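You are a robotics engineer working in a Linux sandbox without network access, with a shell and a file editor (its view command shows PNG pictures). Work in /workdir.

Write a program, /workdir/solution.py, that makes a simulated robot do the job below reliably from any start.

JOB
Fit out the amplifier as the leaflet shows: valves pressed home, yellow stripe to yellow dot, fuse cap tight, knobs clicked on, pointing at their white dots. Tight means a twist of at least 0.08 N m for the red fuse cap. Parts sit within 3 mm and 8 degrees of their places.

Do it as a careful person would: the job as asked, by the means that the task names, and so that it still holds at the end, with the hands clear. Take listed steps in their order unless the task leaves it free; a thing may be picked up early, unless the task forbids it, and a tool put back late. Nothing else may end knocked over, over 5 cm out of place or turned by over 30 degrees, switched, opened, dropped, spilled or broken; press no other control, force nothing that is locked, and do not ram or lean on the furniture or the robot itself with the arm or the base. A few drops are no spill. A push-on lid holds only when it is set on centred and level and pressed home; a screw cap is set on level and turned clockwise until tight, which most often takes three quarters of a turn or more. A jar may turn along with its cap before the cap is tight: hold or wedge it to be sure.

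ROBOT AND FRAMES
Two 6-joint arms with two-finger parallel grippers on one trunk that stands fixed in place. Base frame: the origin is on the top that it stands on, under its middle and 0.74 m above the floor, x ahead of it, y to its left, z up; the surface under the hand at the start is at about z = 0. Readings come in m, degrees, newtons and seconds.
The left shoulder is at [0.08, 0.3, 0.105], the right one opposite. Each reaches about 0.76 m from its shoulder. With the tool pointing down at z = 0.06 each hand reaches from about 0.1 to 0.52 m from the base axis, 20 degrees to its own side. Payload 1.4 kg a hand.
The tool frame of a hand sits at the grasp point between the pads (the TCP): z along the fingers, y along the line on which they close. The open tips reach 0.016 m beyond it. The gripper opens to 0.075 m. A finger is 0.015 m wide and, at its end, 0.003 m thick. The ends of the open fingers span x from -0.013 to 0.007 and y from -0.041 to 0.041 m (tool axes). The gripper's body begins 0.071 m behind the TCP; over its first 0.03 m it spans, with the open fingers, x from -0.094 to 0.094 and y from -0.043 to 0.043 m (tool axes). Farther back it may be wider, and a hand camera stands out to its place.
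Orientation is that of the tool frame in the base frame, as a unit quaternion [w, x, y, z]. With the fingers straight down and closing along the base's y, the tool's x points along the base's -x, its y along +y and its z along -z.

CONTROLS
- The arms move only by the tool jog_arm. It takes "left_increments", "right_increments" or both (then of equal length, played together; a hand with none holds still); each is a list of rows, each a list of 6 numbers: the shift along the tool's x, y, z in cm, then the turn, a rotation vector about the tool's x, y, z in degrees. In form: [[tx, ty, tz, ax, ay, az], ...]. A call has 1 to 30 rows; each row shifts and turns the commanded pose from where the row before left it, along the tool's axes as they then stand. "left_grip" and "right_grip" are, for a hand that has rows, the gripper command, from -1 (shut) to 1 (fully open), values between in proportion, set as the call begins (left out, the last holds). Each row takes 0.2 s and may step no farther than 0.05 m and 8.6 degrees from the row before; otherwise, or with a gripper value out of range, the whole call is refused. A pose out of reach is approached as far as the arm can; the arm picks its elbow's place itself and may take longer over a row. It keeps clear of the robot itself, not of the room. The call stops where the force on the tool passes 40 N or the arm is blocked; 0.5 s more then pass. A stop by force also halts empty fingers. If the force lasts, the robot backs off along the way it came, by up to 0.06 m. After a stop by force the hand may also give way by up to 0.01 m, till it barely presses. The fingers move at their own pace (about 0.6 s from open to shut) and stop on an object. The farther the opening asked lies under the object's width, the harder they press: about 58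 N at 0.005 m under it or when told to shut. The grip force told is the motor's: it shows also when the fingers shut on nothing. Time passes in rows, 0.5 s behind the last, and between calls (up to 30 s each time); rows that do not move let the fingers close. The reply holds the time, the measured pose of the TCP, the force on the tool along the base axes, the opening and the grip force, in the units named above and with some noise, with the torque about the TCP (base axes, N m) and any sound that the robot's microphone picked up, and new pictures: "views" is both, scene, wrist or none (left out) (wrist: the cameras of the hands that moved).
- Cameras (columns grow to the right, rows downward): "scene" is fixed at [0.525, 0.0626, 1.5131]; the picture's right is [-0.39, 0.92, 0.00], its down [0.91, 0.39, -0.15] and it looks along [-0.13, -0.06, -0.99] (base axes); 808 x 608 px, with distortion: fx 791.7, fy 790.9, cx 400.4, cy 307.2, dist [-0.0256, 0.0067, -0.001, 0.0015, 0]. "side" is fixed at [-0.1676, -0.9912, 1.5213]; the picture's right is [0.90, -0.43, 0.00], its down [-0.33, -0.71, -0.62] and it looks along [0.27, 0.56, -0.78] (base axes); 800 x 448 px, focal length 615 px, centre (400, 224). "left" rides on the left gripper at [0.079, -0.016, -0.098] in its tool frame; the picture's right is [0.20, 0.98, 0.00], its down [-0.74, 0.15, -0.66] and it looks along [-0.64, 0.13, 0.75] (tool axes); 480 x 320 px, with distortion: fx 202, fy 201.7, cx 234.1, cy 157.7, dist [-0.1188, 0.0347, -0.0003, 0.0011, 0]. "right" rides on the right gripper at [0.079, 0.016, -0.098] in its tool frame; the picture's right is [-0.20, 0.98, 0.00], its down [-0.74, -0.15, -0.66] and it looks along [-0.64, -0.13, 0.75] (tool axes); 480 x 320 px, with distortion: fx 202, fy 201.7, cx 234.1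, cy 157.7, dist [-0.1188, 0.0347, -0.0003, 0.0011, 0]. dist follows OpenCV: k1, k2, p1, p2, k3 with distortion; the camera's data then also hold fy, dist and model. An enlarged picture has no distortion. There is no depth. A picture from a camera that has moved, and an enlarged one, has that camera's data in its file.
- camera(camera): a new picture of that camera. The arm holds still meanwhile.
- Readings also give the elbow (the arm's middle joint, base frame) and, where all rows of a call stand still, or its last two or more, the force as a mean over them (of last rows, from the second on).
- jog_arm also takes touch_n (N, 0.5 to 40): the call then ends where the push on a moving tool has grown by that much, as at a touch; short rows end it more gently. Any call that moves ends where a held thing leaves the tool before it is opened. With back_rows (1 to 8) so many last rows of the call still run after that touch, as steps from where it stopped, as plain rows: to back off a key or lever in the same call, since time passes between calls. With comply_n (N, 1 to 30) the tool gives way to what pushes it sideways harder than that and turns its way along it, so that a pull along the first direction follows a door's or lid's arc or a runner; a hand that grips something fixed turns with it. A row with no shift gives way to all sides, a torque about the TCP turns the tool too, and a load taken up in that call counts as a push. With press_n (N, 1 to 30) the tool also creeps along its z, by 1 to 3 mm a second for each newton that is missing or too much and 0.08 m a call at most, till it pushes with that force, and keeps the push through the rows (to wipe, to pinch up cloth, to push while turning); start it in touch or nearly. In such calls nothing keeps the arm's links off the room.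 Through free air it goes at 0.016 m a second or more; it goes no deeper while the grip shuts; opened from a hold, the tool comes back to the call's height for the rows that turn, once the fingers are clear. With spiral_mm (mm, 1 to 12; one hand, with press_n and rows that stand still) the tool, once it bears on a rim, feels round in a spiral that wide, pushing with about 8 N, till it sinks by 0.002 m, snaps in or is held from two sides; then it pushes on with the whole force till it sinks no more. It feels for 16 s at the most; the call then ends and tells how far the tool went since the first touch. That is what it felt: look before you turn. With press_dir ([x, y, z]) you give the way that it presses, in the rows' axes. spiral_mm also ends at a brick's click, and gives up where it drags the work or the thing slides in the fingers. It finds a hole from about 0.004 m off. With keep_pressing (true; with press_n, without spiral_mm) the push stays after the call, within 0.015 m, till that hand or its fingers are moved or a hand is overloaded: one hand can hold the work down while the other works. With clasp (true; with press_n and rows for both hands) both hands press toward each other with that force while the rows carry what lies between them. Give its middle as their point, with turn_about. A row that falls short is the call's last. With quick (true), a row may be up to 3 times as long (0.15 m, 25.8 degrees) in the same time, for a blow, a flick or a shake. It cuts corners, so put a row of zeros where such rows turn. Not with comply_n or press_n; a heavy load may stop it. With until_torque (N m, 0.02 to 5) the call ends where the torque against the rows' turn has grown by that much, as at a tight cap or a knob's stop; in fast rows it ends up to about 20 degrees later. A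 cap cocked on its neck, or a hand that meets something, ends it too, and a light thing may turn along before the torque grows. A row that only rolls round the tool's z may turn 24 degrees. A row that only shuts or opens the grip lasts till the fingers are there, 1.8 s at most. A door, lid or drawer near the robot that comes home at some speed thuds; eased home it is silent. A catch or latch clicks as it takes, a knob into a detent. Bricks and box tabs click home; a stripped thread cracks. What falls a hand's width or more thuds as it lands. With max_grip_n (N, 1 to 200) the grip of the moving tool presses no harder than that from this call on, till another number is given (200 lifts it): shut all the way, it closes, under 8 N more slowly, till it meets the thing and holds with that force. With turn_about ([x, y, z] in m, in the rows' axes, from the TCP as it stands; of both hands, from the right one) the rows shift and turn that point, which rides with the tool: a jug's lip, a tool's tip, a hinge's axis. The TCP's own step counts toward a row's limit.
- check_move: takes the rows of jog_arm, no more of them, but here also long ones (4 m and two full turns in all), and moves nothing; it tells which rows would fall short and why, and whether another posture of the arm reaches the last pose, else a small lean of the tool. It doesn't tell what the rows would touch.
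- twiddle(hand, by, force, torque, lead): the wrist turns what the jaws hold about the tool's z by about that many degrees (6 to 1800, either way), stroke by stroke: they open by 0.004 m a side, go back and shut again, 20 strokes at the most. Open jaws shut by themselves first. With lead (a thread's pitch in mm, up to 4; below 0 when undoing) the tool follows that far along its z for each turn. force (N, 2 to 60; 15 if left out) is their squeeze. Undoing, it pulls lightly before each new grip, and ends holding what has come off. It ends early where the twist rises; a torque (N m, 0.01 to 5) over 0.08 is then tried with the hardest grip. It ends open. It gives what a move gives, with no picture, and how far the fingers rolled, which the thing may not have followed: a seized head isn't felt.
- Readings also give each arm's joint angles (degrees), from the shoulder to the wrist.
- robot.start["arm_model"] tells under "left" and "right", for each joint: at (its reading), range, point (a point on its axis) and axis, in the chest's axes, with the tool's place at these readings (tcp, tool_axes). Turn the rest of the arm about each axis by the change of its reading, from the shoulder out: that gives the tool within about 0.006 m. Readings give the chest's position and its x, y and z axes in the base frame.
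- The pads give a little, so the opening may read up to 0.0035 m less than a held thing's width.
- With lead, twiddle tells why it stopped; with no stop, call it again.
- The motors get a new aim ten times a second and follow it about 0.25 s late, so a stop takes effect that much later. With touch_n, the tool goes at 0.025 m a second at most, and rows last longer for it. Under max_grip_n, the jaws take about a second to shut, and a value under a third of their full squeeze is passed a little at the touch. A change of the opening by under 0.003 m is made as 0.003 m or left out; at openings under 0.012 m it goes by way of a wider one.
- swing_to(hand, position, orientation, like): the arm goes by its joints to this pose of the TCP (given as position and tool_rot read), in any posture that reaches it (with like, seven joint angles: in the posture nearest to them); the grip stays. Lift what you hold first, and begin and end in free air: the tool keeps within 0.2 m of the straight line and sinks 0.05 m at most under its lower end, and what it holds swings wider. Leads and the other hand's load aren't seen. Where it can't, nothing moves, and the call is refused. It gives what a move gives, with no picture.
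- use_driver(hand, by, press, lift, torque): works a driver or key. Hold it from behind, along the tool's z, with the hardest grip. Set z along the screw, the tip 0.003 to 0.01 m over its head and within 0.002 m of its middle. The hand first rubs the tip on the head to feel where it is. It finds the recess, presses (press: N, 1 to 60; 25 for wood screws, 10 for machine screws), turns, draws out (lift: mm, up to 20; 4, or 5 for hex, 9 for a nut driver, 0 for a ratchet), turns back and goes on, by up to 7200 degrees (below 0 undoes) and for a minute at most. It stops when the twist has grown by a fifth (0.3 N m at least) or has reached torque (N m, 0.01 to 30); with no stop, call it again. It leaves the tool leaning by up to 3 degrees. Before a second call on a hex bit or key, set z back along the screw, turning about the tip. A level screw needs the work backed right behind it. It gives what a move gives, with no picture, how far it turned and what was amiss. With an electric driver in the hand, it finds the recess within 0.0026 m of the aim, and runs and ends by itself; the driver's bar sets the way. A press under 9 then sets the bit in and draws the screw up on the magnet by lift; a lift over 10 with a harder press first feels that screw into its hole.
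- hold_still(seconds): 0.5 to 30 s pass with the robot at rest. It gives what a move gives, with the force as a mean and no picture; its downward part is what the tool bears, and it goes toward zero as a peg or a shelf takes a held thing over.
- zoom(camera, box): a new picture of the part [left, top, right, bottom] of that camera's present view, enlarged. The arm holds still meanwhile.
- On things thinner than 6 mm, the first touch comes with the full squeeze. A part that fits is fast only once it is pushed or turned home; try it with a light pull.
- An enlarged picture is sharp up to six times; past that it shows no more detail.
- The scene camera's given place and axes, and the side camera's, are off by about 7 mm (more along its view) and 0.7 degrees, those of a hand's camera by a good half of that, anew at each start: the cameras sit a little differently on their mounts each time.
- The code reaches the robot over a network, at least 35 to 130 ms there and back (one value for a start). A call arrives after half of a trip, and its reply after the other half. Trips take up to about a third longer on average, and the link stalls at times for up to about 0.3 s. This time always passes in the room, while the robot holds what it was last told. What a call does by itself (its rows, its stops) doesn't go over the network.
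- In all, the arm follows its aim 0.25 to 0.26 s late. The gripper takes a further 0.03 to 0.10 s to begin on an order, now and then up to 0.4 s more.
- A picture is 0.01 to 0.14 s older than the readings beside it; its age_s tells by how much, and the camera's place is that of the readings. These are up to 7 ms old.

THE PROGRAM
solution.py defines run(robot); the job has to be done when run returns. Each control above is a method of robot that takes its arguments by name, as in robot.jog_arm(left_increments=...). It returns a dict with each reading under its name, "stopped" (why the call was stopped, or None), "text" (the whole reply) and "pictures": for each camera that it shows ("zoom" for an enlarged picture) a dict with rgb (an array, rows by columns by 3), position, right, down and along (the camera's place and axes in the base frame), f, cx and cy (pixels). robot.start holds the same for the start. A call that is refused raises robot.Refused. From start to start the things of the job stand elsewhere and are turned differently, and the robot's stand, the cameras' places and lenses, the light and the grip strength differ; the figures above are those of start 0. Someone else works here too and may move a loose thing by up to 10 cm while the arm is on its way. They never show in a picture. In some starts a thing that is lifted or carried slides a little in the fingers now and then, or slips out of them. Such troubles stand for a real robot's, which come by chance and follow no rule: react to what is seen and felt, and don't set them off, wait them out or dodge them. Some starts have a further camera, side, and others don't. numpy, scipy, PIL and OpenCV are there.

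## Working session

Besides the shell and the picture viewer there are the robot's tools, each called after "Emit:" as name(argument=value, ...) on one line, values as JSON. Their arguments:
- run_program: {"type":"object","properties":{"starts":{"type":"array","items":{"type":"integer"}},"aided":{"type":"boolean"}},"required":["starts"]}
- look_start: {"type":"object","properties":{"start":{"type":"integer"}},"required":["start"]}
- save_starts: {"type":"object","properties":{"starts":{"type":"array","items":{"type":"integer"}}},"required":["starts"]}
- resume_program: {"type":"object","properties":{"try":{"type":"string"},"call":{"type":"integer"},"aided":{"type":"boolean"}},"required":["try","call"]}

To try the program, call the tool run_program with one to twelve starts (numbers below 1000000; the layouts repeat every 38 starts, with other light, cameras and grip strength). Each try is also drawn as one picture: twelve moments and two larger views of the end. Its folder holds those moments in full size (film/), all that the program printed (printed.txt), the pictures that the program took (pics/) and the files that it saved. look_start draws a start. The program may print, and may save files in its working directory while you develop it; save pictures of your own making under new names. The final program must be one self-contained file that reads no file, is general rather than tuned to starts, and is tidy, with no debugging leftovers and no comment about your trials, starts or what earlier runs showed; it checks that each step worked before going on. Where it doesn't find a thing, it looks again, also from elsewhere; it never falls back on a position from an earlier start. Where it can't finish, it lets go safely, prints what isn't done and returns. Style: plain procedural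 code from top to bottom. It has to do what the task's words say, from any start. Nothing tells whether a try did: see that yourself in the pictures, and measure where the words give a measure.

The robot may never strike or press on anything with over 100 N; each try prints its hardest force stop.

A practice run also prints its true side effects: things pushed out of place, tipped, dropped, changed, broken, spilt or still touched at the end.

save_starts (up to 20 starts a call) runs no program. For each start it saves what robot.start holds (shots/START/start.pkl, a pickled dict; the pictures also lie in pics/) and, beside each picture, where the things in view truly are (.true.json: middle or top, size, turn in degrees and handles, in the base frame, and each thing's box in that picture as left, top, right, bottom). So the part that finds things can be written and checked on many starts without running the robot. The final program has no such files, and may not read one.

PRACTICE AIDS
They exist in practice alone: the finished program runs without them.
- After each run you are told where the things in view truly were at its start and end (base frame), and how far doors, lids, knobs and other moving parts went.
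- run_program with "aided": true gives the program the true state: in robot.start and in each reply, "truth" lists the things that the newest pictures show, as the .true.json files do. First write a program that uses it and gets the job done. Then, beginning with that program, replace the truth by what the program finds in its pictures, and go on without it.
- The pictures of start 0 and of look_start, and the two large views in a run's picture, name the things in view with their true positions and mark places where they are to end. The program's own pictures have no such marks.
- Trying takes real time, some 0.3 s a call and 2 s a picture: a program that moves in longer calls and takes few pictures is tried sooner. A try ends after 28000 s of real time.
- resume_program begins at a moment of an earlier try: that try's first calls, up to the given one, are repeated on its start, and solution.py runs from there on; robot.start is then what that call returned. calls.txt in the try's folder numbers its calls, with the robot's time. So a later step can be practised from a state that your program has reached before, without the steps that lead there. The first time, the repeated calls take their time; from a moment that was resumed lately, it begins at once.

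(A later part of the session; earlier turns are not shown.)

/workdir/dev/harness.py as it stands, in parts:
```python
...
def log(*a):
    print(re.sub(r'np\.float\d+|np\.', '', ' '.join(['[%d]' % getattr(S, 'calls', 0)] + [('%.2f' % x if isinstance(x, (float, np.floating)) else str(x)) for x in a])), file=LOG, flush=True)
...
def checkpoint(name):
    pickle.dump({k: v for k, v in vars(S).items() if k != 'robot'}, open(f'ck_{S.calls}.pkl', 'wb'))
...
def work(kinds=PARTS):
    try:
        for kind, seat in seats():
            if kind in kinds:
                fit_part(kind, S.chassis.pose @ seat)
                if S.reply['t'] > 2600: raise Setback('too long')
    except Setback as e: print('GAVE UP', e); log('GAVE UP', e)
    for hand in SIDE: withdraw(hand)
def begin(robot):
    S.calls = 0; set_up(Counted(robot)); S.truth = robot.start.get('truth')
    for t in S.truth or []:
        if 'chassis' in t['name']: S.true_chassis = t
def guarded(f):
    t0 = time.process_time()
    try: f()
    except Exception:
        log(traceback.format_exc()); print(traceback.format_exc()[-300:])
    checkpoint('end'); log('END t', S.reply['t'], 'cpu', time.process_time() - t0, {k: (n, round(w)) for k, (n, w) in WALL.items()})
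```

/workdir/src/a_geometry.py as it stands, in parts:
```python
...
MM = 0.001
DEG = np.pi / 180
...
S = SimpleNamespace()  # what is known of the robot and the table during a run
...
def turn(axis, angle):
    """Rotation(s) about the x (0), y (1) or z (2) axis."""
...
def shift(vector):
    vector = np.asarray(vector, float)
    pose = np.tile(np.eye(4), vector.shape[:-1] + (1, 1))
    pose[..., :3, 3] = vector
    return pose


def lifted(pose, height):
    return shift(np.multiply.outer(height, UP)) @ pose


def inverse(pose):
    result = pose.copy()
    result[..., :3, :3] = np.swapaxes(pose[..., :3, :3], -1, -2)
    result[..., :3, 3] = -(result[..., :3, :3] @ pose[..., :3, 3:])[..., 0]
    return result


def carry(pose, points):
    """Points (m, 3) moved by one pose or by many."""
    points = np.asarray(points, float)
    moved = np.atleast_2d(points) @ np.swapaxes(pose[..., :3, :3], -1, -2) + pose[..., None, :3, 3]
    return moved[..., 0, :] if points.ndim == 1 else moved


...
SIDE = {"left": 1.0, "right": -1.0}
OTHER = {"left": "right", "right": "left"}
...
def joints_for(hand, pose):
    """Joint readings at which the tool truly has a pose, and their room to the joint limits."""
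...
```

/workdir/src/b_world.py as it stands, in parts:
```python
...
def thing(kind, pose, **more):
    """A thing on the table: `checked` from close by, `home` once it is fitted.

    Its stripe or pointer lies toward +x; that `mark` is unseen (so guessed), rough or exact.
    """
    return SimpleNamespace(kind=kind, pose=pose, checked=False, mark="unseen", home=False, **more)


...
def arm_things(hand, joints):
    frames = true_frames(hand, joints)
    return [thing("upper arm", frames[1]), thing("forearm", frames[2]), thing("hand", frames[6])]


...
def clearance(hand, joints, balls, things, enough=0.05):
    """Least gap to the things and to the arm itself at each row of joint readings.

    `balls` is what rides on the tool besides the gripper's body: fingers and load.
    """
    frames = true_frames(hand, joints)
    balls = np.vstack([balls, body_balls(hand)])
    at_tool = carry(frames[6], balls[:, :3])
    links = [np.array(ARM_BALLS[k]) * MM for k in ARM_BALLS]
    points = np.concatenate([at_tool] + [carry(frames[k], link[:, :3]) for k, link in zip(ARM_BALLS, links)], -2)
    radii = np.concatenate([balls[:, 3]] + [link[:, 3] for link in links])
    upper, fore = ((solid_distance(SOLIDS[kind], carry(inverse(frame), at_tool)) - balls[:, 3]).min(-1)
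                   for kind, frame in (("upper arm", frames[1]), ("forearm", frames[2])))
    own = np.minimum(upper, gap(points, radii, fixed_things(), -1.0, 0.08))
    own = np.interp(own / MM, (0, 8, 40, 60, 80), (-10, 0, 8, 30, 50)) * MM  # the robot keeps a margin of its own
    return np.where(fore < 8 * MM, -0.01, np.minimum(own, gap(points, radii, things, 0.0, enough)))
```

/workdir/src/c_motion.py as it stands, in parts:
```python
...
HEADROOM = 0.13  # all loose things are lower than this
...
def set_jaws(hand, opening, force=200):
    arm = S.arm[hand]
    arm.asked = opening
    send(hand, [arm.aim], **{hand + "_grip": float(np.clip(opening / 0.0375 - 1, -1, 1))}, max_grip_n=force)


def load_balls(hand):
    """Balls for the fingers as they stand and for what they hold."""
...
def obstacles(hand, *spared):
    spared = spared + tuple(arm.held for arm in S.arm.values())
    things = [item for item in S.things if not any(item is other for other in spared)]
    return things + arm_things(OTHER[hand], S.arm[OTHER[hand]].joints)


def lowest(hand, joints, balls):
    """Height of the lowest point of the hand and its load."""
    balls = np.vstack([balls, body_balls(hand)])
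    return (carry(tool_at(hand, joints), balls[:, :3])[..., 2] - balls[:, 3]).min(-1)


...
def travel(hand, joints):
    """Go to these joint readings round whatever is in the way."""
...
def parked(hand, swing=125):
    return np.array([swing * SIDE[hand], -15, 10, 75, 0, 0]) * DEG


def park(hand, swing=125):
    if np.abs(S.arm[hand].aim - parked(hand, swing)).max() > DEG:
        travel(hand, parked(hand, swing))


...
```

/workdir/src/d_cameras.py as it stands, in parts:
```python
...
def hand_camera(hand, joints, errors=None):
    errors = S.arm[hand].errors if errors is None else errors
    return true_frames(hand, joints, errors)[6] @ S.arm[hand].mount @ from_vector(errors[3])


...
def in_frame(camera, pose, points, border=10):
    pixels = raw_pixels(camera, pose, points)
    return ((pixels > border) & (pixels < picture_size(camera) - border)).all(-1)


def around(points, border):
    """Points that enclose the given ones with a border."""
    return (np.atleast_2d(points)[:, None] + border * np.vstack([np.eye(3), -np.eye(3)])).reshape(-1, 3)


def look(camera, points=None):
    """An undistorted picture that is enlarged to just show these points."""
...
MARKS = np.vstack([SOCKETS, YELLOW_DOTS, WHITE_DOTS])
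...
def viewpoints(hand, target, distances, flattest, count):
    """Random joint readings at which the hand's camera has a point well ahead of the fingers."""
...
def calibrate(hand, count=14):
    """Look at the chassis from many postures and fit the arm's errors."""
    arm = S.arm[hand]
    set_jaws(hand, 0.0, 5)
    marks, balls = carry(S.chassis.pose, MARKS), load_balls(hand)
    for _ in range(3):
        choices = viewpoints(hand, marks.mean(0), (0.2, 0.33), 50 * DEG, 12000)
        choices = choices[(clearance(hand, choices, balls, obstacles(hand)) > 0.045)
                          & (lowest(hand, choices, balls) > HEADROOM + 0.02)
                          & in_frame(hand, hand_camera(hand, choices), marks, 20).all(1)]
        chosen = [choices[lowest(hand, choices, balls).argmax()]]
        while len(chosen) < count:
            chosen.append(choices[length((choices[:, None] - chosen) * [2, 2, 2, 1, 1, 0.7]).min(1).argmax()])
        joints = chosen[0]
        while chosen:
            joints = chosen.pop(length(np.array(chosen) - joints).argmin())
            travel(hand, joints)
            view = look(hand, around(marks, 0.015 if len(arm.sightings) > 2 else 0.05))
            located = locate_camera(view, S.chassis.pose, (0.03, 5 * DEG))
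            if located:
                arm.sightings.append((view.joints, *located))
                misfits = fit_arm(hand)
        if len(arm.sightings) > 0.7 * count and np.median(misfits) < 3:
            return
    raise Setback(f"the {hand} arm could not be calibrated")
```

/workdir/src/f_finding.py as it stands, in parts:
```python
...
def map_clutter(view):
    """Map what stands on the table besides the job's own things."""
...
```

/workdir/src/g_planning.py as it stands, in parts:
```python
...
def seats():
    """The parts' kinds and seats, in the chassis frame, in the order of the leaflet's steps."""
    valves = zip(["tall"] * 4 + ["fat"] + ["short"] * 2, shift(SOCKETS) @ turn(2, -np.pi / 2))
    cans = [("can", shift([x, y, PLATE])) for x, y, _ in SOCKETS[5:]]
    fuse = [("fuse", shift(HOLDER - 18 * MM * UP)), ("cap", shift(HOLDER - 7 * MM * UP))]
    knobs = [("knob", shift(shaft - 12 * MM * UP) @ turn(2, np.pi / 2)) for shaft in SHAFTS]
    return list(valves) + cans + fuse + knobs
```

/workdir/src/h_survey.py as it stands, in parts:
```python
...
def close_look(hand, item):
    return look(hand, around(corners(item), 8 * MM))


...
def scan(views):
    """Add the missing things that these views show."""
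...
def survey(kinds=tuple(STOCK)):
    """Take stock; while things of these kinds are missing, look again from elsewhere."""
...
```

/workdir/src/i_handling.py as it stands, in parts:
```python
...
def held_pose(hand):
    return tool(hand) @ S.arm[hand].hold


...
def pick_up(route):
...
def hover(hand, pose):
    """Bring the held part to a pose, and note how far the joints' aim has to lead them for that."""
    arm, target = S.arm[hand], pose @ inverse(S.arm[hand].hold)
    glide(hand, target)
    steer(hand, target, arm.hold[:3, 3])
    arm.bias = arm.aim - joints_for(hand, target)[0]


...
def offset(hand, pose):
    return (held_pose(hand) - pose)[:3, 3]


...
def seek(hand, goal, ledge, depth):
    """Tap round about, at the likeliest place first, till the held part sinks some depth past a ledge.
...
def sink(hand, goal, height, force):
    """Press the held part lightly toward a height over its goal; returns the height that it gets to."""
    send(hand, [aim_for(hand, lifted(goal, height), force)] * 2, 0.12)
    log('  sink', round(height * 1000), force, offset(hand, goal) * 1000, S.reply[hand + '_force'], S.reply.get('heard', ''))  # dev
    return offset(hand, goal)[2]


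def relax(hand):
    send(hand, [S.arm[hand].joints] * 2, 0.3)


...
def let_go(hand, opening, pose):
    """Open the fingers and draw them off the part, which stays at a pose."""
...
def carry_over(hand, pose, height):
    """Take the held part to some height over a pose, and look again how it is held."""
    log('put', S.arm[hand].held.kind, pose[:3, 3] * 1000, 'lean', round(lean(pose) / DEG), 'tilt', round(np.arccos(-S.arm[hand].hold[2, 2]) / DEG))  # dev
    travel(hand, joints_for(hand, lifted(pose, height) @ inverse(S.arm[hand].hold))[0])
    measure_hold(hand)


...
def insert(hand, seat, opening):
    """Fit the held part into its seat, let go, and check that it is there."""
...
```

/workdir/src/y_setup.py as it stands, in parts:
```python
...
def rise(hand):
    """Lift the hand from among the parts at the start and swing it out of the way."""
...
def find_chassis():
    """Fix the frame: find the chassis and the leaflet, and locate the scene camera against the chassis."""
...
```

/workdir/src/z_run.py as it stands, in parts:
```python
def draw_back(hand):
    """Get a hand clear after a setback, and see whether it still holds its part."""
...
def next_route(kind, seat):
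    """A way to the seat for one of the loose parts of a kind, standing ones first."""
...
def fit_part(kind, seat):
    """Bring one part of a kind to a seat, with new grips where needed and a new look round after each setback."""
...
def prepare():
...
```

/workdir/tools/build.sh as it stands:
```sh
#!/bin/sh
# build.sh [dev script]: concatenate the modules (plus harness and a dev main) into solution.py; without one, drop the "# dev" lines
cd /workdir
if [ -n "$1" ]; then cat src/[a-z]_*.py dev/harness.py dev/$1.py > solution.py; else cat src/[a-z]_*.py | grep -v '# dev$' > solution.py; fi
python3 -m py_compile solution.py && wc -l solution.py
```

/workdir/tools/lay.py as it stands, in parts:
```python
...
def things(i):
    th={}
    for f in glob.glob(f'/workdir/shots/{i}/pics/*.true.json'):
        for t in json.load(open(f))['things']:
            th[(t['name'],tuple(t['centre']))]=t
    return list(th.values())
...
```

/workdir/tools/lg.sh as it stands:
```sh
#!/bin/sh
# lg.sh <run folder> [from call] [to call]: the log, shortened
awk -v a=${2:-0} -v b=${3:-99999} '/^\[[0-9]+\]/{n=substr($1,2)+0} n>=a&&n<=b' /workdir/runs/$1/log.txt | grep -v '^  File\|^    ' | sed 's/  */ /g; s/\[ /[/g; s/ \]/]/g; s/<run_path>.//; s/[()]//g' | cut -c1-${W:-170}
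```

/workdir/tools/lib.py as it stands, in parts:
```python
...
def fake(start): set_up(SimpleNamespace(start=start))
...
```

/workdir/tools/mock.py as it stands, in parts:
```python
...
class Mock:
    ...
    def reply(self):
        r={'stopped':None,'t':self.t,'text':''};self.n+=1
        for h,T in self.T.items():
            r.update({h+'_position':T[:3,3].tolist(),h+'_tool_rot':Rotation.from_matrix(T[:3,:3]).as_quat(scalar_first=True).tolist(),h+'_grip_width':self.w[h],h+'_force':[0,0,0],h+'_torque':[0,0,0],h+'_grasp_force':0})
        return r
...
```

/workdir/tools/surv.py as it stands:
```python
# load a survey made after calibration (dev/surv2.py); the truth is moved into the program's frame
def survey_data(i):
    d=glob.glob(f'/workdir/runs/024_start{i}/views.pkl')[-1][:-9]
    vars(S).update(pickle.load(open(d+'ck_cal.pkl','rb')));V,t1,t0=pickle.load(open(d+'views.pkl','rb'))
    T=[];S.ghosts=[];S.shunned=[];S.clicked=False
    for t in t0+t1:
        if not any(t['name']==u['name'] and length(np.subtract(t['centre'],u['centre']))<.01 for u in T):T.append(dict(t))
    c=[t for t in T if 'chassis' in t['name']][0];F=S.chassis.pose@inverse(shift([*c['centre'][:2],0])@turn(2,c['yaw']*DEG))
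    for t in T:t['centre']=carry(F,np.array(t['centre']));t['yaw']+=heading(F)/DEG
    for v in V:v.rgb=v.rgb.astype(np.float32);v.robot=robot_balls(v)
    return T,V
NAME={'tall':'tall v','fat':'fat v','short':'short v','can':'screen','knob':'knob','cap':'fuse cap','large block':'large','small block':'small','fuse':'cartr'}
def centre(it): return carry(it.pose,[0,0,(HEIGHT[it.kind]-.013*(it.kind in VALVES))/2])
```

```bash
cd /workdir; python3 -c "
import cv2,numpy as np
a=[cv2.imread('runs/029_start38/pics/%03d_zoom.png'%i) for i in (7,8,9)]
print([x.shape for x in a])
cv2.imwrite('view/a.png',np.hstack([a[1],a[2]]))
"; tools/lg.sh 028_start38 806 840 | head -40; cat dev/cap1.py | head -60
```

```text
[(609, 808, 3), (609, 808, 3), (609, 808, 3)]
[806] hold 0.79 0.81 apart 1.4 moved [-0.4 -0.1 0.1] [0.1 -1.4 -0.] w 24.0 | err [-1.3 -0.4 0.1] lean 1/0
[806] put cap [348.1 51.2 67.] lean 0 tilt 19
[808] hold 0.73 0.81 apart 2.3 moved [-0.4 -0.2 0.2] [0.2 0.9 -0.1] w 24.0 | err [-1.2 1.6 -1.6] lean 3/2
[812] tap 17 [0. 0.] [-2.9 -3.7 6.3] [0.3, 0.2, 0.4]
[818] tap 7 [0. 0.] [0.6 -0.6 4.7] [-0.1, 0.1, 4.8]
[819] tap 7 [-0.5 0.5] [0.5 -0.4 4.9] [0.6, 0.8, 4.5]
[820] tap 7 [-1. 1.] [-0.4 0.3 4.5] [0.3, 0.5, 5.0]
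[821] tap 7 [0.5 2.] [-0.9 0.5 4.5] [0.3, 0.0, 5.1]
[822] tap 7 [1.5 1.5] [0.2 -0.1 4.8] [-0.6, 0.0, 3.7]
[823] tap 7 [1. 2.] [-0.1 0.1 4.8] [0.5, 0.5, 3.7]
[824] tap 7 [1. 2.] [0.8 -0.2 4.7] [0.2, 0.3, 3.4]
[825] tap 7 [-1.5 -2.] [0.2 -0.1 4.5] [0.0, 0.4, 4.6]
[826] tap 7 [-1.5 -2.] [0.5 -0.3 4.7] [0.0, 0.5, 3.3]
[827] tap 7 [-1.5 -2.] [0.5 -0.5 4.6] [1.0, 0.5, 5.9]
[828] tap 7 [-2. -1.5] [-0.4 -0.1 4.5] [0.9, 0.6, 4.8]
[829] tap 7 [1. 2.] [-0.8 0.3 4.3] [-0.9, -1.4, 3.1]
[830] tap 7 [1. 2.] [-0.4 0.1 4.5] [-0.3, -0.3, 2.5]
[831] tap 7 [1.5 2.] [-0.1 0.6 4.7] [1.3, 1.7, 5.8]
[832] tap 7 [1.5 2.] [0.8 0.5 4.5] [0.1, 0.2, 5.2]
[833] tap 7 [-1.5 -2.] [0.6 -0.6 4.4] [1.2, -0.4, 4.2]
[834] tap 7 [-1.5 -2.] [0.5 -0.8 4.3] [1.4, 0.7, 4.9]
[835] tap 7 [-1.5 -2.] [0.5 -0.9 4.2] [0.2, 0.0, 3.3]
[836] tap 7 [-2. -2.] [-0.1 -0.4 4.3] [0.8, 0.1, 3.7]
[837] tap 7 [-2. -2.] [0.1 -0.7 4.2] [1.1, 1.0, 3.9]
[838] SETBACK the fuse cap does not go in
[840] put cap [240. 40. 0.] lean 0 tilt 21
def held_pose(hand):
    return tool(hand) @ S.arm[hand].hold
def seek(hand, goal, entry, lead, sunk=3*MM, force=4, tries=25):
    arm = S.arm[hand]
    point = carry(arm.hold, lead * UP)
    at = lambda offset, z: shift(np.r_[offset, z]) @ goal @ inverse(arm.hold)
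    glide(hand, at([0, 0], entry + 4 * MM)); steer(hand, at([0, 0], entry + 4 * MM), point)
    bias = arm.aim - joints_for(hand, at([0, 0], entry + 4 * MM))[0]
    places = lattice(*[np.arange(-7, 7.1, 0.5) * MM] * 2)
    odds = (1 + (length(places) / (2.5 * MM)) ** 2) ** -2.5
    near = np.exp(-(length(places[:, None] - places) / (1.5 * MM)) ** 4)
    drift, aims = np.zeros(2), []
    for k in range(tries):
        target = places[(near @ odds).argmax()]
        down = bearing(hand, at(target - drift, entry - sunk), point, force) + bias
        over = joints_for(hand, at(target - drift, entry + 4 * MM))[0] + bias
        send(hand, aims + [over, over, down, down], 0.12)
        reached = carry(tool(hand), point) - carry(goal, lead * UP)
        log('  tap', target*1000, reached*1000, S.reply[hand+'_force'])
        if reached[2] < entry - sunk:
            return reached, bias
        drift += 0.4 * (reached[:2] - target)
        odds *= 1 - 0.8 * np.exp(-(length(places - reached[:2]) / (1.5 * MM)) ** 4)
        aims = [joints_for(hand, at(reached[:2], entry + 5 * MM))[0] + bias]
    return reached, bias
def presses(h,goal,lead,forces,name,twist=0):
    A=S.arm[h];point=carry(A.hold,lead*UP);t=carry(tool(h),point);g=goal.copy();g[:3,3]=t-lead*UP;T=g@inverse(A.hold)
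    for F in forces:
        try: send(h,[bearing(h,T,point,F)]*3,.15)
        except Setback as e: log(str(e)[:90])
        show('F=%g'%F,h,goal)
        if F in forces[1::2]:truth_near(h,name,goal[:3,3])
    send(h,[A.joints]*2,.2);ease(h);show('eased',h,goal);in_hand(h);show('eased',h,goal);truth_near(h,name,goal[:3,3])
def let_go(h,w,name,goal):
    A=S.arm[h];set_jaws(h,w);A.held.pose=tool(h)@A.hold;A.held=None;glide(h,lifted(tool(h),.03));truth_near(h,name,goal[:3,3])
def run(robot):
    restore(robot,'runs/020_start3/ck_capon.pkl');h='right';A=S.arm[h];C=S.chassis.pose;S.calls=495
    goal=C@shift(HOLDER-[0,0,.007]);P=tool(h)@A.hold
    base=shift(P[:3,3]);G=inverse(base)@tool(h);point=A.hold[:3,3]
    take_in(robot.start);set_jaws(h,.036);ease(h);base[2,3]=.0635;tight=0
    for stroke in range(12):
        set_jaws(h,.034);send(h,[joints_for(h,base@turn(2,a*DEG)@G)[0] for a in(-10,10,30,50,70,70)],.7);steer(h,base@turn(2,70*DEG)@G)
        set_jaws(h,0,(8,15,30,200,200)[tight]);send(h,[A.aim]*2);row=[];top=0
        for a in (60,50,40,30,20,10,0,-10):
            T=base@turn(2,a*DEG)@G
            try: send(h,[bearing(h,T,point,2)]*2,.5)
            except Setback as e: log(str(e)[:90])
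            got=wrap(heading(tool(h))-heading(T))/DEG
            top=max(top,got);row.append('%.2f/%.1f%s'%(S.reply[h+'_torque'][2],got,S.reply.get('heard','')))
        log(stroke,' '.join(row),'z %.1f'%((tool(h)@A.hold)[2,3]*1000),S.reply[h+'_grasp_force']);truth_near(h,'cap',goal[:3,3])
        if tight or top>1.6:tight+=1
        if tight==5:break
    set_jaws(h,.04);glide(h,lifted(tool(h),.04));truth_near(h,'cap',goal[:3,3])
```

View /workdir/view/a.png

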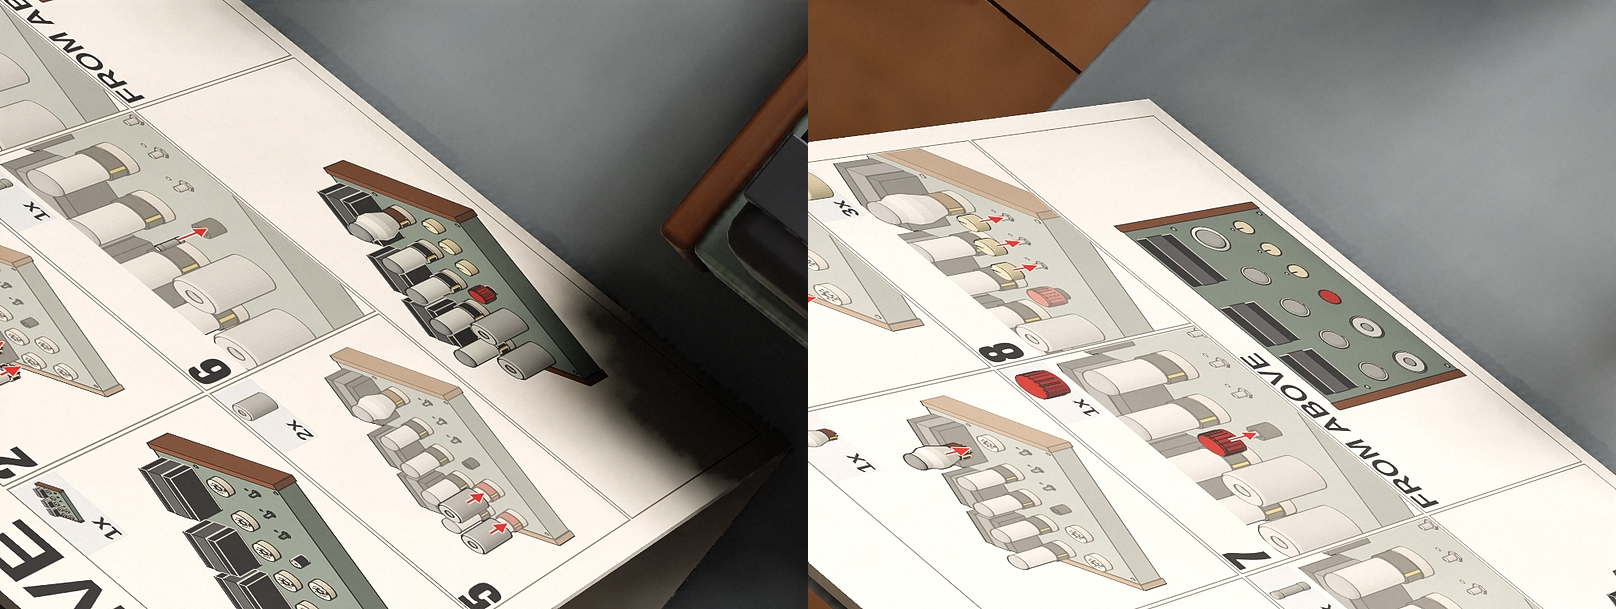

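```bash
cd /workdir; cat > dev/x2.py <<'EOF'
def show_cap(h):
    """hold the cap out and look into it with the other camera"""
    o = OTHER[h]; arm = S.arm[h]; rng = S.random
    best = None
    for _ in range(4000):
        P = shift([rng.uniform(.25, .4), rng.uniform(-.15, .1), rng.uniform(.25, .35)]) @ turn(2, rng.uniform(-.6, .6) + (0 if h == 'right' else np.pi)) @ turn(0, rng.uniform(70, 110) * DEG) @ turn(2, rng.uniform(-3, 3))
        q, room = joints_for(h, P @ inverse(arm.hold))
        if room < 8 * DEG: continue
        cams = P @ turn(2, rng.uniform(-3, 3, 50)) @ turn(1, rng.uniform(0, 8, 50) * DEG) @ turn(2, rng.uniform(-3, 3, 50)) @ shift([0, 0, -.19]) @ turn(0, -15 * DEG)
        q2, room2 = joints_for(o, cams @ inverse(S.arm[o].mount))
        ok = (room2 > 8 * DEG) & (clearance(o, q2, load_balls(o), [S.chassis] + arm_things(h, q)) > .015)
        if ok.any(): best = q, q2[ok][0]; break
    if not best: return log('no show')
    travel(h, best[0]); travel(o, best[1])
    P = held_pose(h); v = look(o, around(P[:3, 3], .05)); 
    red = (v.rgb[..., 0] > 2 * v.rgb[..., 1]) & (v.rgb[..., 0] > 40)
    if red.any():
        yy, xx = np.nonzero(red); ray = np.r_[(np.array([np.median(xx), np.median(yy)]) - v.centre) / v.f, 1]
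        look(o, around(carry(v.pose, ray * .19), .015))
    park(o)
def cap_probe():
    for hand in SIDE: rise(hand)
    find_chassis()
    calibrate('right'); park('right'); set_jaws('left', 0.0, 5)
    views = [look('scene')]; scan(views); map_clutter(views[0])
    for it in S.things: it.checked = True
    gc = grip_costs
    globals()['grip_costs'] = lambda hand, *a: gc(hand, *a) + (np.inf if hand == 'left' else 0)
    C = S.chassis.pose; fuse, cap = [C @ s for k, s in seats() if k in ('fuse', 'cap')]
    fit_part('fuse', fuse)
    for _ in range(3):
        try:
            r = next_route('cap', cap); pick_up(r); break
        except Setback as e:
            log('SETBACK', e); draw_back('right'); survey(['cap'])
    h = r.hand; it = r.item
    try: show_cap(h)
    except Setback as e: log('show failed', e)
    carry_over(h, cap, .024); checkpoint('over'); goal = seek(h, cap, .017, .003); checkpoint('on')
    def tell(name):
        v = close_look(h, it); it.pose = held_pose(h)
        log(name, offset(h, cap) * 1000, [(t['name'][:9], t['centre'], t['tilt'], t['yaw']) for t in S.truth if 'fuse' in t['name']], S.reply[h + '_force'], S.reply[h + '_torque'])
    tell('on')
    hover(h, lifted(cap, .009)); goal = cap; tell('hover')
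    for F in (2, 5, 9, 13):
        sink(h, goal, .004, F); tell('F%d' % F)
    relax(h); tell('relaxed'); checkpoint('r')
    for a in (20, 40):
        sink(h, goal @ turn(2, -a * DEG), .004, 3); tell('turn %d' % a)
    let_go(h, .035, cap); tell('free'); checkpoint('free')
def run(robot):
    begin(robot)
    guarded(cap_probe if S.true_chassis['centre'][0] > .38 else lambda: (prepare(), work(['knob'])))
EOF
tools/build.sh x2; python3 - <<'EOF'
import sys; sys.path.insert(0,'tools')
from lay import things
for i in (0,1): print([t for t in things(i) if 'chassis' in t['name']])
EOF
```

```text
2241 solution.py
[{'name': 'amplifier chassis', 'centre': [0.406, 0.035, 0.052], 'size': [0.328, 0.224, 0.104], 'yaw': -90.0, 'tilt': 0, 'foot_top_z': [0.0, 0.104], 'box': [-19, -11, 162, 201]}]
[{'name': 'amplifier chassis', 'centre': [0.323, 0.189, 0.052], 'size': [0.328, 0.224, 0.104], 'yaw': -88.0, 'tilt': 0, 'foot_top_z': [0.0, 0.104], 'box': [-19, -11, 344, 160]}]
```

Emit:
run_program(starts=[38,39], aided=true)

```text
start 38: the program ran to its end; ended at 18 s after 5 calls; force stops 0; side effects: none; picture: runs/030_start38/film.png
truly, at the start (base frame, m): amplifier chassis middle [0.406, 0.035, 0.052], turned -90.0 degrees; screening can middle [0.338, -0.37, 0.04], turned -59.0 degrees; screening can middle [0.409, -0.247, 0.04], turned -169.0 degrees; cartridge fuse middle [0.335, -0.277, 0.02], turned -96.0 degrees; tall valve middle [0.28, 0.439, 0.015], turned -173.0 degrees; tall valve middle [0.36, 0.269, 0.057], turned -90.0 degrees; tall valve middle [0.513, 0.287, 0.015], turned -21.0 degrees; tall valve middle [0.449, 0.411, 0.015], turned -91.0 degrees; fat valve middle [0.612, 0.208, 0.023], turned 152.0 degrees; short valve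 middle [0.165, 0.198, 0.016], turned -12.0 degrees; short valve middle [0.341, -0.217, 0.041], turned -96.0 degrees; red fuse cap middle [0.238, -0.312, 0.013], turned -86.0 degrees; cream knob middle [0.251, -0.034, 0.009], turned -177.0 degrees; cream knob middle [0.206, -0.143, 0.009], turned -41.0 degrees; cream knob middle [0.202, -0.194, 0.009], turned 161.0 degrees; large valve block middle [0.36, 0.302, 0.009], turned -90.0 degrees
truly, at the end (base frame, m): amplifier chassis middle [0.406, 0.035, 0.052], turned -90.0 degrees; screening can middle [0.338, -0.37, 0.04], turned -59.0 degrees; screening can middle [0.409, -0.247, 0.04], turned -169.0 degrees; tall valve middle [0.28, 0.439, 0.015], turned -173.0 degrees; tall valve middle [0.36, 0.269, 0.057], turned -90.0 degrees; tall valve middle [0.513, 0.287, 0.015], turned -21.0 degrees; tall valve middle [0.449, 0.411, 0.015], turned -91.0 degrees; fat valve middle [0.612, 0.208, 0.023], turned 152.0 degrees; short valve middle [0.165, 0.198, 0.016], turned -12.0 degrees; short valve middle [0.341, -0.217, 0.041], turned -96.0 degrees; red fuse cap middle [0.238, -0.312, 0.013], turned -86.0 degrees; cream knob middle [0.251, -0.034, 0.009], turned -177.0 degrees; cream knob middle [0.206, -0.143, 0.009], turned -41.0 degrees; cream knob middle [0.202, -0.194, 0.009], turned 161.0 degrees; brass thumb nut middle [0.212, 0.72, 0.008], turned -90.0 degrees
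rate('right'); park('right'); set_jaws('left', 0.0, 5)
    ~~~~~~~~~^^^^^^^^^
  File "solution.py", line 827, in calibrate
    chosen = [choices[lowest(hand, choices, balls).argmax()]]
                      ~~~~~~~~~~~~~~~~~~~~~~~~~~~~~~~~~~~^^
ValueError: attempt to get argmax of an empty sequence

start 39: the program ran to its end; ended at 18 s after 5 calls; force stops 0; side effects: none; picture: runs/030_start39/film.png
truly, at the start (base frame, m): amplifier chassis middle [0.323, 0.189, 0.052], turned -88.0 degrees; screening can middle [0.086, 0.132, 0.04], turned 103.0 degrees; screening can middle [0.174, -0.167, 0.04], turned -112.0 degrees; cartridge fuse middle [0.409, -0.103, 0.02], turned -90.0 degrees; tall valve middle [0.193, 0.558, 0.015], turned -120.0 degrees; tall valve middle [0.31, 0.419, 0.057], turned -90.0 degrees; tall valve middle [0.274, 0.562, 0.015], turned 15.0 degrees; tall valve middle [0.346, 0.599, 0.015], turned -121.0 degrees; fat valve middle [0.38, 0.419, 0.062], turned -90.0 degrees; short valve middle [0.08, 0.468, 0.016], turned -49.0 degrees; short valve middle [0.354, -0.055, 0.018], turned 177.0 degrees; red fuse cap middle [0.272, -0.112, 0.013], turned 165.0 degrees; cream knob middle [0.251, -0.02, 0.009], turned 161.0 degrees; cream knob middle [0.074, 0.064, 0.009], turned 150.0 degrees; cream knob middle [0.131, -0.113, 0.009], turned -83.0 degrees; large valve block middle [0.31, 0.452, 0.009], turned -90.0 degrees
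truly, at the end (base frame, m): amplifier chassis middle [0.323, 0.189, 0.052], turned -88.0 degrees; screening can middle [0.086, 0.132, 0.04], turned 103.0 degrees; screening can middle [0.174, -0.167, 0.04], turned -112.0 degrees; tall valve middle [0.193, 0.558, 0.015], turned -120.0 degrees; tall valve middle [0.31, 0.419, 0.057], turned -90.0 degrees; tall valve middle [0.274, 0.562, 0.015], turned 15.0 degrees; tall valve middle [0.346, 0.599, 0.015], turned -121.0 degrees; fat valve middle [0.38, 0.419, 0.062], turned -90.0 degrees; short valve middle [0.08, 0.468, 0.016], turned -49.0 degrees; short valve middle [0.354, -0.055, 0.018], turned 177.0 degrees; red fuse cap middle [0.272, -0.112, 0.013], turned 165.0 degrees; cream knob middle [0.251, -0.02, 0.009], turned 161.0 degrees; cream knob middle [0.074, 0.064, 0.009], turned 150.0 degrees; cream knob middle [0.131, -0.113, 0.009], turned -83.0 degrees; large valve block middle [0.31, 0.452, 0.009], turned -90.0 degrees
 "solution.py", line 2090, in prepare
    calibrate(hand)
    ~~~~~~~~~^^^^^^
  File "solution.py", line 827, in calibrate
    chosen = [choices[lowest(hand, choices, balls).argmax()]]
                      ~~~~~~~~~~~~~~~~~~~~~~~~~~~~~~~~~~~^^
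ValueError: attempt to get argmax of an empty sequence
```

```bash
cd /workdir; cat tools/dry.py tools/mock.py tools/lib.py
```

```text
# dry run of work() on the kinematic mock with vision stubbed:  dry.py start
import sys
exec(open('/workdir/tools/lib.py').read());exec(open('/workdir/tools/mock.py').read());exec(open('/workdir/tools/surv.py').read())
i=int(sys.argv[1]);d=glob.glob(f'/workdir/runs/024_start{i}/ck_cal.pkl')[0];vars(S).update(pickle.load(open(d,'rb')))
S.things=pickle.load(open(f'/workdir/data/things{i}.pkl','rb'));S.chassis=S.things[0];S.clicked=False;S.shunned=[];S.ghosts=[];S.calls=0;S.truth=None
S.tight=False
for it in S.things:it.home=it.checked=False;it.mark="unseen";it.true=np.random.uniform(0,7)
os.makedirs('/tmp/dry',exist_ok=True);os.chdir('/tmp/dry');exec(open('/workdir/dev/harness.py').read());checkpoint=lambda n:0
for a in S.arm.values():a.aim=a.joints;a.refuge=None
m=Mock(S.reply);S.robot=Counted(m);t0=time.time()
fit_outline=lambda it,*a:(it.pose,.9+.01*(it.kind==getattr(it,'stands_for',it).kind));colour_match=lambda *a:1.
def measure_spin(it,v):
    sq=1 if it.kind=='knob' else (it.pose@turn(2,it.true))[:3,0]@unit(v.pose[:3,3]-carry(it.pose@turn(2,it.true),[.016,0,.011]));it.profile=round(sq,2)
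    if sq>.28 or (sq>.05 and it.mark=='unseen'):it.pose=it.pose@turn(2,it.true);it.true=0;it.mark='exact' if sq>.28 else 'rough'
    return sq>.05
inspect0=inspect
def inspect(it):
    b=it.pose@turn(2,it.true);inspect0(it);it.true=heading(inverse(it.pose)@b)
shut0=shut
def shut(hand,kind,width):
    try:shut0(hand,kind,width)
    except Setback:S.shunned=[]
    m.w[hand]=S.arm[hand].opening=width
guarded(work);print('robot time',round(m.t),'calls',m.n,'cpu',round(time.time()-t0))
# kinematic stand-in for the robot: follows rows exactly, returns a stored picture
class Mock:
    class Refused(Exception): pass
    def __init__(self,start):
        self.start=start;self.T={h:read_pose(start,h) for h in SIDE};self.w={h:.075 for h in SIDE};self.t=0;self.n=0
    def reply(self):
        r={'stopped':None,'t':self.t,'text':''};self.n+=1
        for h,T in self.T.items():
            r.update({h+'_position':T[:3,3].tolist(),h+'_tool_rot':Rotation.from_matrix(T[:3,:3]).as_quat(scalar_first=True).tolist(),h+'_grip_width':self.w[h],h+'_force':[0,0,0],h+'_torque':[0,0,0],h+'_grasp_force':0})
        return r
    def jog_arm(self,**k):
        for h in SIDE:
            rows=k.get(h+'_increments',[]);assert len(rows)<=30
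            for r in rows:
                r=np.array(r);assert length(r[:3])<=5 and length(r[3:])<=8.6,r
                self.T[h]=self.T[h]@from_vector(r*np.repeat([.01,DEG],3));self.t+=.2
            if h+'_grip' in k:self.w[h]=(k[h+'_grip']+1)*.0375
        self.t+=.6;return self.reply()
    def swing_to(self,**k):return self.reply()
    def zoom(self,camera,box):
        assert 0<=box[0]<box[2]<=808 and 0<=box[1]<box[3]<=608,box
        P=S.scene_pose if camera=='scene' else self.T[camera]@S.arm[camera].mount
        return {'pictures':{'zoom':dict(rgb=np.random.randint(0,255,(320,480,3),np.uint8),f=300,cx=240,cy=160,position=P[:3,3],right=P[:3,0],down=P[:3,1],along=P[:3,2])}}
# offline access to the program's modules
import glob,pickle,sys,os,time
for f in sorted(glob.glob('/workdir/src/[a-z]_*.py')): exec(compile(open(f).read(),f,'exec'))
np.set_printoptions(precision=2,suppress=True,linewidth=170)
def fake(start): set_up(SimpleNamespace(start=start))
def drawn(view,items,others=(),size=None,crop=None):
    im=view.rgb.astype(np.uint8);K=2;im=cv2.resize(im,None,fx=K,fy=K,interpolation=cv2.INTER_CUBIC)
    for it in items:
        P=edge_profiles(view,it,2*MM,others)[0]
        for u in (project(view,P) if len(P) else []): cv2.circle(im,tuple(np.rint((u+.5)*K-.5).astype(int)),1,(0,255,0),-1)
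    if crop is not None:
        u=project(view,middle(items[0]));w=int(crop*view.f/length(middle(items[0])-view.pose[:3,3])*K);im=cv2.getRectSubPix(im,(w,w),tuple(map(float,u*K)))
    return im if size is None else cv2.resize(im,size,interpolation=cv2.INTER_AREA)
def sheet(ims,cols,name='view/a.png'):
    ims=list(ims)+[ims[0]*0]*(-len(ims)%cols);cv2.imwrite('/workdir/'+name,np.vstack([np.hstack(ims[k:k+cols]) for k in range(0,len(ims),cols)])[...,::-1])
def log(*a): print(*a)
def versus(it,view=None): return ''
def checkpoint(n): pass
```

```bash
cd /workdir; export OMP_NUM_THREADS=1 OPENBLAS_NUM_THREADS=1
python3 - <<'EOF'
import re
p='src/b_world.py';s=open(p).read()
s=s.replace("own = np.interp(own / MM, (0, 8, 40, 60, 80), (-10, 0, 8, 30, 50)) * MM","own = np.interp(own / MM, (0, 8, 40, 65), (-10, 0, 8, 50)) * MM")
open(p,'w').write(s)
p='src/d_cameras.py';s=open(p).read()
s=s.replace("""                          & in_frame(hand, hand_camera(hand, choices), marks, 20).all(1)]
        chosen = [choices[lowest(hand, choices, balls).argmax()]]
        while len(chosen) < count:
""","""                          & in_frame(hand, hand_camera(hand, choices), marks, 20).all(1)]
        if not len(choices):
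            continue
        chosen = [choices[lowest(hand, choices, balls).argmax()]]
        while len(chosen) < count:
""")
open(p,'w').write(s)
EOF
cat > tools/t_calpts.py <<'EOF'
import sys
exec(open('/workdir/tools/lib.py').read());sys.path.insert(0,'/workdir/tools');from lay import things
for i in range(38):
    fake(pickle.load(open(f'/workdir/shots/{i}/start.pkl','rb')))
    c=[t for t in things(i) if 'chassis' in t['name']][0]
    S.chassis=thing('chassis',shift([*c['centre'][:2],0])@turn(2,c['yaw']*DEG));S.things=[S.chassis,thing('leaflet',shift([.55,0,0])@turn(2,-np.pi/2)@turn(0,60*DEG))]
    n=[]
    for h in SIDE: S.arm[h].joints=parked(h);S.arm[h].opening=S.arm[h].asked=0
    for hand in SIDE:
        marks,balls=carry(S.chassis.pose,MARKS),load_balls(hand)
        ch=viewpoints(hand,marks.mean(0),(0.2,0.33),50*DEG,12000)
        n.append(int(((clearance(hand,ch,balls,obstacles(hand))>0.045)&(lowest(hand,ch,balls)>HEADROOM+0.02)&in_frame(hand,hand_camera(hand,ch),marks,20).all(1)).sum()))
    print(i,c['centre'][:2],n,end='; ')
EOF
python3 tools/t_calpts.py; tools/build.sh x2
```

```text
0 [0.406, 0.035] [235, 176]; 1 [0.323, 0.189] [34, 109]; 2 [0.335, -0.01] [223, 198]; 3 [0.29, 0.023] [194, 292]; 4 [0.315, 0.093] [236, 190]; 5 [0.385, 0.14] [182, 127]; 6 [0.385, -0.06] [235, 209]; 7 [0.291, -0.135] [106, 109]; 8 [0.385, -0.06] [238, 211]; 9 [0.394, 0.03] [237, 197]; 10 [0.349, 0.066] [300, 295]; 11 [0.456, 0.079] [344, 246]; 12 [0.476, 0.043] [281, 230]; 13 [0.352, -0.345] [24, 64]; 14 [0.38, -0.056] [246, 204]; 15 [0.5, 0.193] [415, 35]; 16 [0.317, 0.062] [250, 252]; 17 [0.381, 0.137] [181, 135]; 18 [0.361, 0.133] [345, 141]; 19 [0.39, 0.147] [184, 119]; 20 [0.335, -0.01] [222, 197]; 21 [0.373, 0.129] [182, 138]; 22 [0.335, -0.01] [221, 199]; 23 [0.375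, -0.157] [159, 192]; 24 [0.318, 0.167] [143, 128]; 25 [0.336, 0.142] [300, 98]; 26 [0.321, 0.083] [236, 216]; 27 [0.347, 0.136] [124, 140]; 28 [0.391, 0.051] [231, 180]; 29 [0.395, 0.045] [262, 169]; 30 [0.399, 0.08] [222, 162]; 31 [0.279, 0.035] [234, 231]; 32 [0.361, 0.056] [202, 185]; 33 [0.39, 0.027] [236, 195]; 34 [0.346, 0.053] [279, 309]; 35 [0.31, -0.163] [75, 114]; 36 [0.389, -0.009] [223, 418]; 37 [0.262, -0.063] [151, 123]; 2243 solution.py
```

Emit:
run_program(starts=[38,39], aided=true)

```text
start 38: the program ran to its end; ended at 179 s after 122 calls; force stops 0; side effects: va lid is still touched; picture: runs/031_start38/film.png
truly, at the start (base frame, m): amplifier chassis middle [0.406, 0.035, 0.052], turned -90.0 degrees; screening can middle [0.338, -0.37, 0.04], turned -59.0 degrees; screening can middle [0.409, -0.247, 0.04], turned -169.0 degrees; cartridge fuse middle [0.335, -0.277, 0.02], turned -96.0 degrees; tall valve middle [0.28, 0.439, 0.015], turned -173.0 degrees; tall valve middle [0.36, 0.269, 0.057], turned -90.0 degrees; tall valve middle [0.513, 0.287, 0.015], turned -21.0 degrees; tall valve middle [0.449, 0.411, 0.015], turned -91.0 degrees; fat valve middle [0.612, 0.208, 0.023], turned 152.0 degrees; short valve middle [0.165, 0.198, 0.016], turned -12.0 degrees; short valve middle [0.341, -0.217, 0.041], turned -96.0 degrees; red fuse cap middle [0.238, -0.312, 0.013], turned -86.0 degrees; cream knob middle [0.251, -0.034, 0.009], turned -177.0 degrees; cream knob middle [0.206, -0.143, 0.009], turned -41.0 degrees; cream knob middle [0.202, -0.194, 0.009], turned 161.0 degrees; large valve block middle [0.36, 0.302, 0.009], turned -90.0 degrees
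truly, at the end (base frame, m): amplifier chassis middle [0.406, 0.035, 0.052], turned -90.0 degrees; screening can middle [0.338, -0.37, 0.04], turned -59.0 degrees; screening can middle [0.409, -0.247, 0.04], turned -169.0 degrees; cartridge fuse middle [0.349, 0.039, 0.068], turned 0.0 degrees; tall valve middle [0.28, 0.439, 0.015], turned -173.0 degrees; tall valve middle [0.36, 0.269, 0.057], turned -90.0 degrees; tall valve middle [0.513, 0.287, 0.015], turned -21.0 degrees; tall valve middle [0.449, 0.411, 0.015], turned -91.0 degrees; fat valve middle [0.612, 0.208, 0.023], turned 152.0 degrees; short valve middle [0.165, 0.198, 0.016], turned -12.0 degrees; short valve middle [0.341, -0.217, 0.041], turned -96.0 degrees; red fuse cap middle [0.392, 0.037, 0.147], turned -178.0 degrees; cream knob middle [0.251, -0.034, 0.009], turned -177.0 degrees; cream knob middle [0.206, -0.143, 0.009], turned -41.0 degrees; cream knob middle [0.202, -0.194, 0.009], turned 161.0 degrees; large valve block middle [0.36, 0.302, 0.009], turned -90.0 degrees
.repeat(path, 2, axis=0))
    ~~~~^^^^^^^^^^^^^^^^^^^^^^^^^^^^^^^^^^
  File "solution.py", line 420, in send
    raise Setback(f"the {hand} arm stopped: {reason}")
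<run_path>.Setback: the right arm stopped: row 11 (row 11: joint 4 at its end (1 is at the shoulder); short by 0.006 m and 3.0 degrees)

start 39: the program ran to its end; ended at 2849 s after 2234 calls; force stops 0; side effects: none; picture: runs/031_start39/film.png
truly, at the start (base frame, m): amplifier chassis middle [0.323, 0.189, 0.052], turned -88.0 degrees; screening can middle [0.086, 0.132, 0.04], turned 103.0 degrees; screening can middle [0.174, -0.167, 0.04], turned -112.0 degrees; cartridge fuse middle [0.409, -0.103, 0.02], turned -90.0 degrees; tall valve middle [0.193, 0.558, 0.015], turned -120.0 degrees; tall valve middle [0.31, 0.419, 0.057], turned -90.0 degrees; tall valve middle [0.274, 0.562, 0.015], turned 15.0 degrees; tall valve middle [0.346, 0.599, 0.015], turned -121.0 degrees; fat valve middle [0.38, 0.419, 0.062], turned -90.0 degrees; short valve middle [0.08, 0.468, 0.016], turned -49.0 degrees; short valve middle [0.354, -0.055, 0.018], turned 177.0 degrees; red fuse cap middle [0.272, -0.112, 0.013], turned 165.0 degrees; cream knob middle [0.251, -0.02, 0.009], turned 161.0 degrees; cream knob middle [0.074, 0.064, 0.009], turned 150.0 degrees; cream knob middle [0.131, -0.113, 0.009], turned -83.0 degrees; large valve block middle [0.31, 0.452, 0.009], turned -90.0 degrees
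truly, at the end (base frame, m): amplifier chassis middle [0.323, 0.189, 0.052], turned -88.0 degrees; screening can middle [0.086, 0.132, 0.04], turned 103.0 degrees; screening can middle [0.174, -0.167, 0.04], turned -112.0 degrees; tall valve middle [0.193, 0.558, 0.015], turned -120.0 degrees; tall valve middle [0.31, 0.419, 0.057], turned -90.0 degrees; tall valve middle [0.274, 0.562, 0.015], turned 15.0 degrees; tall valve middle [0.346, 0.599, 0.015], turned -121.0 degrees; fat valve middle [0.38, 0.419, 0.062], turned -90.0 degrees; short valve middle [0.08, 0.468, 0.016], turned -49.0 degrees; short valve middle [0.354, -0.055, 0.018], turned 177.0 degrees; red fuse cap middle [0.272, -0.112, 0.013], turned 165.0 degrees; cream knob middle [0.277, 0.165, 0.061], turned -89.0 degrees; cream knob middle [0.269, 0.103, 0.065], turned -88.0 degrees; cream knob middle [0.267, 0.144, 0.065], turned -98.0 degrees; large valve block middle [0.31, 0.452, 0.009], turned -90.0 degrees
GAVE UP too long
```

```bash
cd /workdir; tools/lg.sh 031_start38 100 | tail -32; echo; tools/lg.sh 031_start39 140 | grep -v ' tap ' | head -90; grep -c . runs/031_start39/log.txt
```

```text
[100] reach cap right 0.75 [0.1 0.5 0.] | err [-0.8 0.7 0.] lean 0/0
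[113] hold 0.74 0.81 apart 2.5 moved [-1.2 -0.5 0.3] [0.3 -1.4 -0.] w 24.0 | err [-0.4 -0.1 0.4] lean 1/0
[120] put cap [348.1 51.2 67.] lean 0 tilt 19
[122] Traceback most recent call last:
Setback: the right arm stopped: row 11 row 11: joint 4 at its end 1 is at the shoulder; short by 0.006 m and 3.0 degrees

[122] END t 178.60 cpu 32.12 {'jog_arm': 67, 87, 'zoom': 54, 39, 'swing_to': 1, 1}

[143] inspect short 2 [0.61] 0.61 exact 0.99, 0.68, -1 | err [-2.6 -4.7 1.3] lean 96/96
[143] === leg knob left cost 1.4 at [23. -1.3 0.9] lean 0 exact tilt 0 h 14 open 38 t 264
[149] reach knob left 0.71 [2.7 0.5 -0.] | err [1.2 0.1 -0.] lean 0/0 spin 1
[159] hold 0.56 0.54 apart 1.5 moved [-1.9 0.7 -0.] [-0.3 -1.2 -0.] w 23.0 | err [0.9 -0.5 -0.8] lean 1/0 spin 1
[159] spin exact 1.49, 1.0, 1
[159] put knob [248.3 149.8 56.] lean 0 tilt 1
[161] hold 0.53 0.60 apart 13.0 SLID moved [-2.7 -0.2 5.6] [0.1 -20.3 0.] w 22.7 | err [-0.7 -2.1 -7.5] lean 19/0
[161] spin exact 0.06, 1.0, 35
[165] sink 0 3 [0.8 0.3 3.2] [-1.8, -0.6, 4.8] 
[166] sink 3 20 [2.8 3.3 0.2] [-3.2, -0.5, 18.3] 
[167] relaxed [0.3 1.9 3.1] [1.1 -0.9 -1.1]
[168] sink 3 25 [4.5 4.7 -2.3] [-4.5, -1.0, 22.7] 
[169] relaxed [1.7 3.1 0.9] [1.7 -1.7 -1.2]
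[170] sink 1 30 [9. 16.4 -12.8] [-6.8, -3.5, 25.3] 
[171] relaxed [7.1 14.6 -7.3] [5.1 -5.1 -4.3]
[175] seated 0.11 [-0.1 -0. -0.2 -0. -0. 0.] False | err [-8.7 -16.9 3.8] lean 0/0 spin 3
[175] SETBACK the knob is not in its seat
[180] gone knob 0.21 5.09 | err [-8.7 -16.9 3.8] lean 0/0 spin 3
[184] scan scene missing ['knob']
[193] scan scene missing ['knob']
[198] scan right kn43 missing []
[207] inspect knob 4 [0.18] 0.18 unseen 0.01, 1.0, 86 | err [52.7 563.2 -52.] lean 0/0 spin 47
[210] scan left missing ['knob']
[219] scan right missing ['knob']
[222] scan right missing ['knob']
[228] scan left missing ['knob']
[236] scan left missing ['knob']
[240] scan left missing ['knob']
[247] scan left missing ['knob']
[252] scan right kn52 missing []
[257] inspect knob 2 [0.18] 0.19 unseen 0.03, 1.0, 54 | err [173.4 529.2 -52.] lean 0/0 spin 32
[260] scan right missing ['knob']
[265] scan left missing ['knob']
[268] scan left missing ['knob']
[272] scan right missing ['knob']
[278] scan left missing ['knob']
[286] scan left missing ['knob']
[291] scan left missing ['knob']
[300] scan right missing ['knob']
[305] scan left missing ['knob']
[315] scan left missing ['knob']
[319] scan left missing ['knob']
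[323] scan left missing ['knob']
[327] scan left missing ['knob']
[331] scan right missing ['knob']
[338] scan left missing ['knob']
[342] scan right missing ['knob']
[347] scan right missing ['knob']
[349] scan right missing ['knob']
[352] scan right missing ['knob']
[363] scan scene missing ['knob']
[372] scan scene missing ['knob']
[380] scan left missing ['knob']
[388] scan left missing ['knob']
[396] scan right missing ['knob']
[399] scan right missing ['knob']
[406] scan left missing ['knob']
[412] scan left missing ['knob']
[418] scan left missing ['knob']
[423] scan left missing ['knob']
[432] scan right missing ['knob']
[434] scan right missing ['knob']
[440] scan left missing ['knob']
[444] scan left missing ['knob']
[454] scan right missing ['knob']
[461] scan left missing ['knob']
[473] scan left missing ['knob']
[478] scan left missing ['knob']
[482] scan right missing ['knob']
[488] scan left missing ['knob']
[490] scan left missing ['knob']
[499] scan left missing ['knob']
[504] scan left kn46 missing []
[512] inspect knob 4 [0.14] 0.15 unseen 0.02, 1.0, 10 | err [50.1 621.7 -52.] lean 0/0 spin 77
[519] scan left missing ['knob']
[523] scan right missing ['knob']
[530] scan left missing ['knob']
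[535] scan right missing ['knob']
[554] scan right missing ['knob']
[556] scan right missing ['knob']
[559] scan right missing ['knob']
[559] === leg knob left cost 3.9 at [11.2 -10.6 0.9] lean 0 exact tilt 32 h 14 open 38 t 758
[564] reach knob left 0.65 [0.8 -0. -0.] | err [2.9 -0.8 -0.] lean 0/0 spin -0
[577] hold 0.47 0.64 apart 4.7 SLID moved [-0.4 0.2 -1.9] [-0.1 0.4 0.] w 22.7 | err [2.9 1.9 2.] lean 1/0 spin -0
[577] spin exact 0.99, 1.0, 6
[577] put knob [248.3 149.8 56.] lean 0 tilt 32
[579] hold 0.61 0.61 apart 1.8 moved [-0.1 0. 0.1] [0.1 0.9 -0.1] w 22.7 | err [1.2 2.8 0.3] lean 1/1 spin 6
[579] spin exact 0.51, 1.0, 4
[602] SETBACK the knob does not go in
[616] scan scene missing ['knob']
431
```

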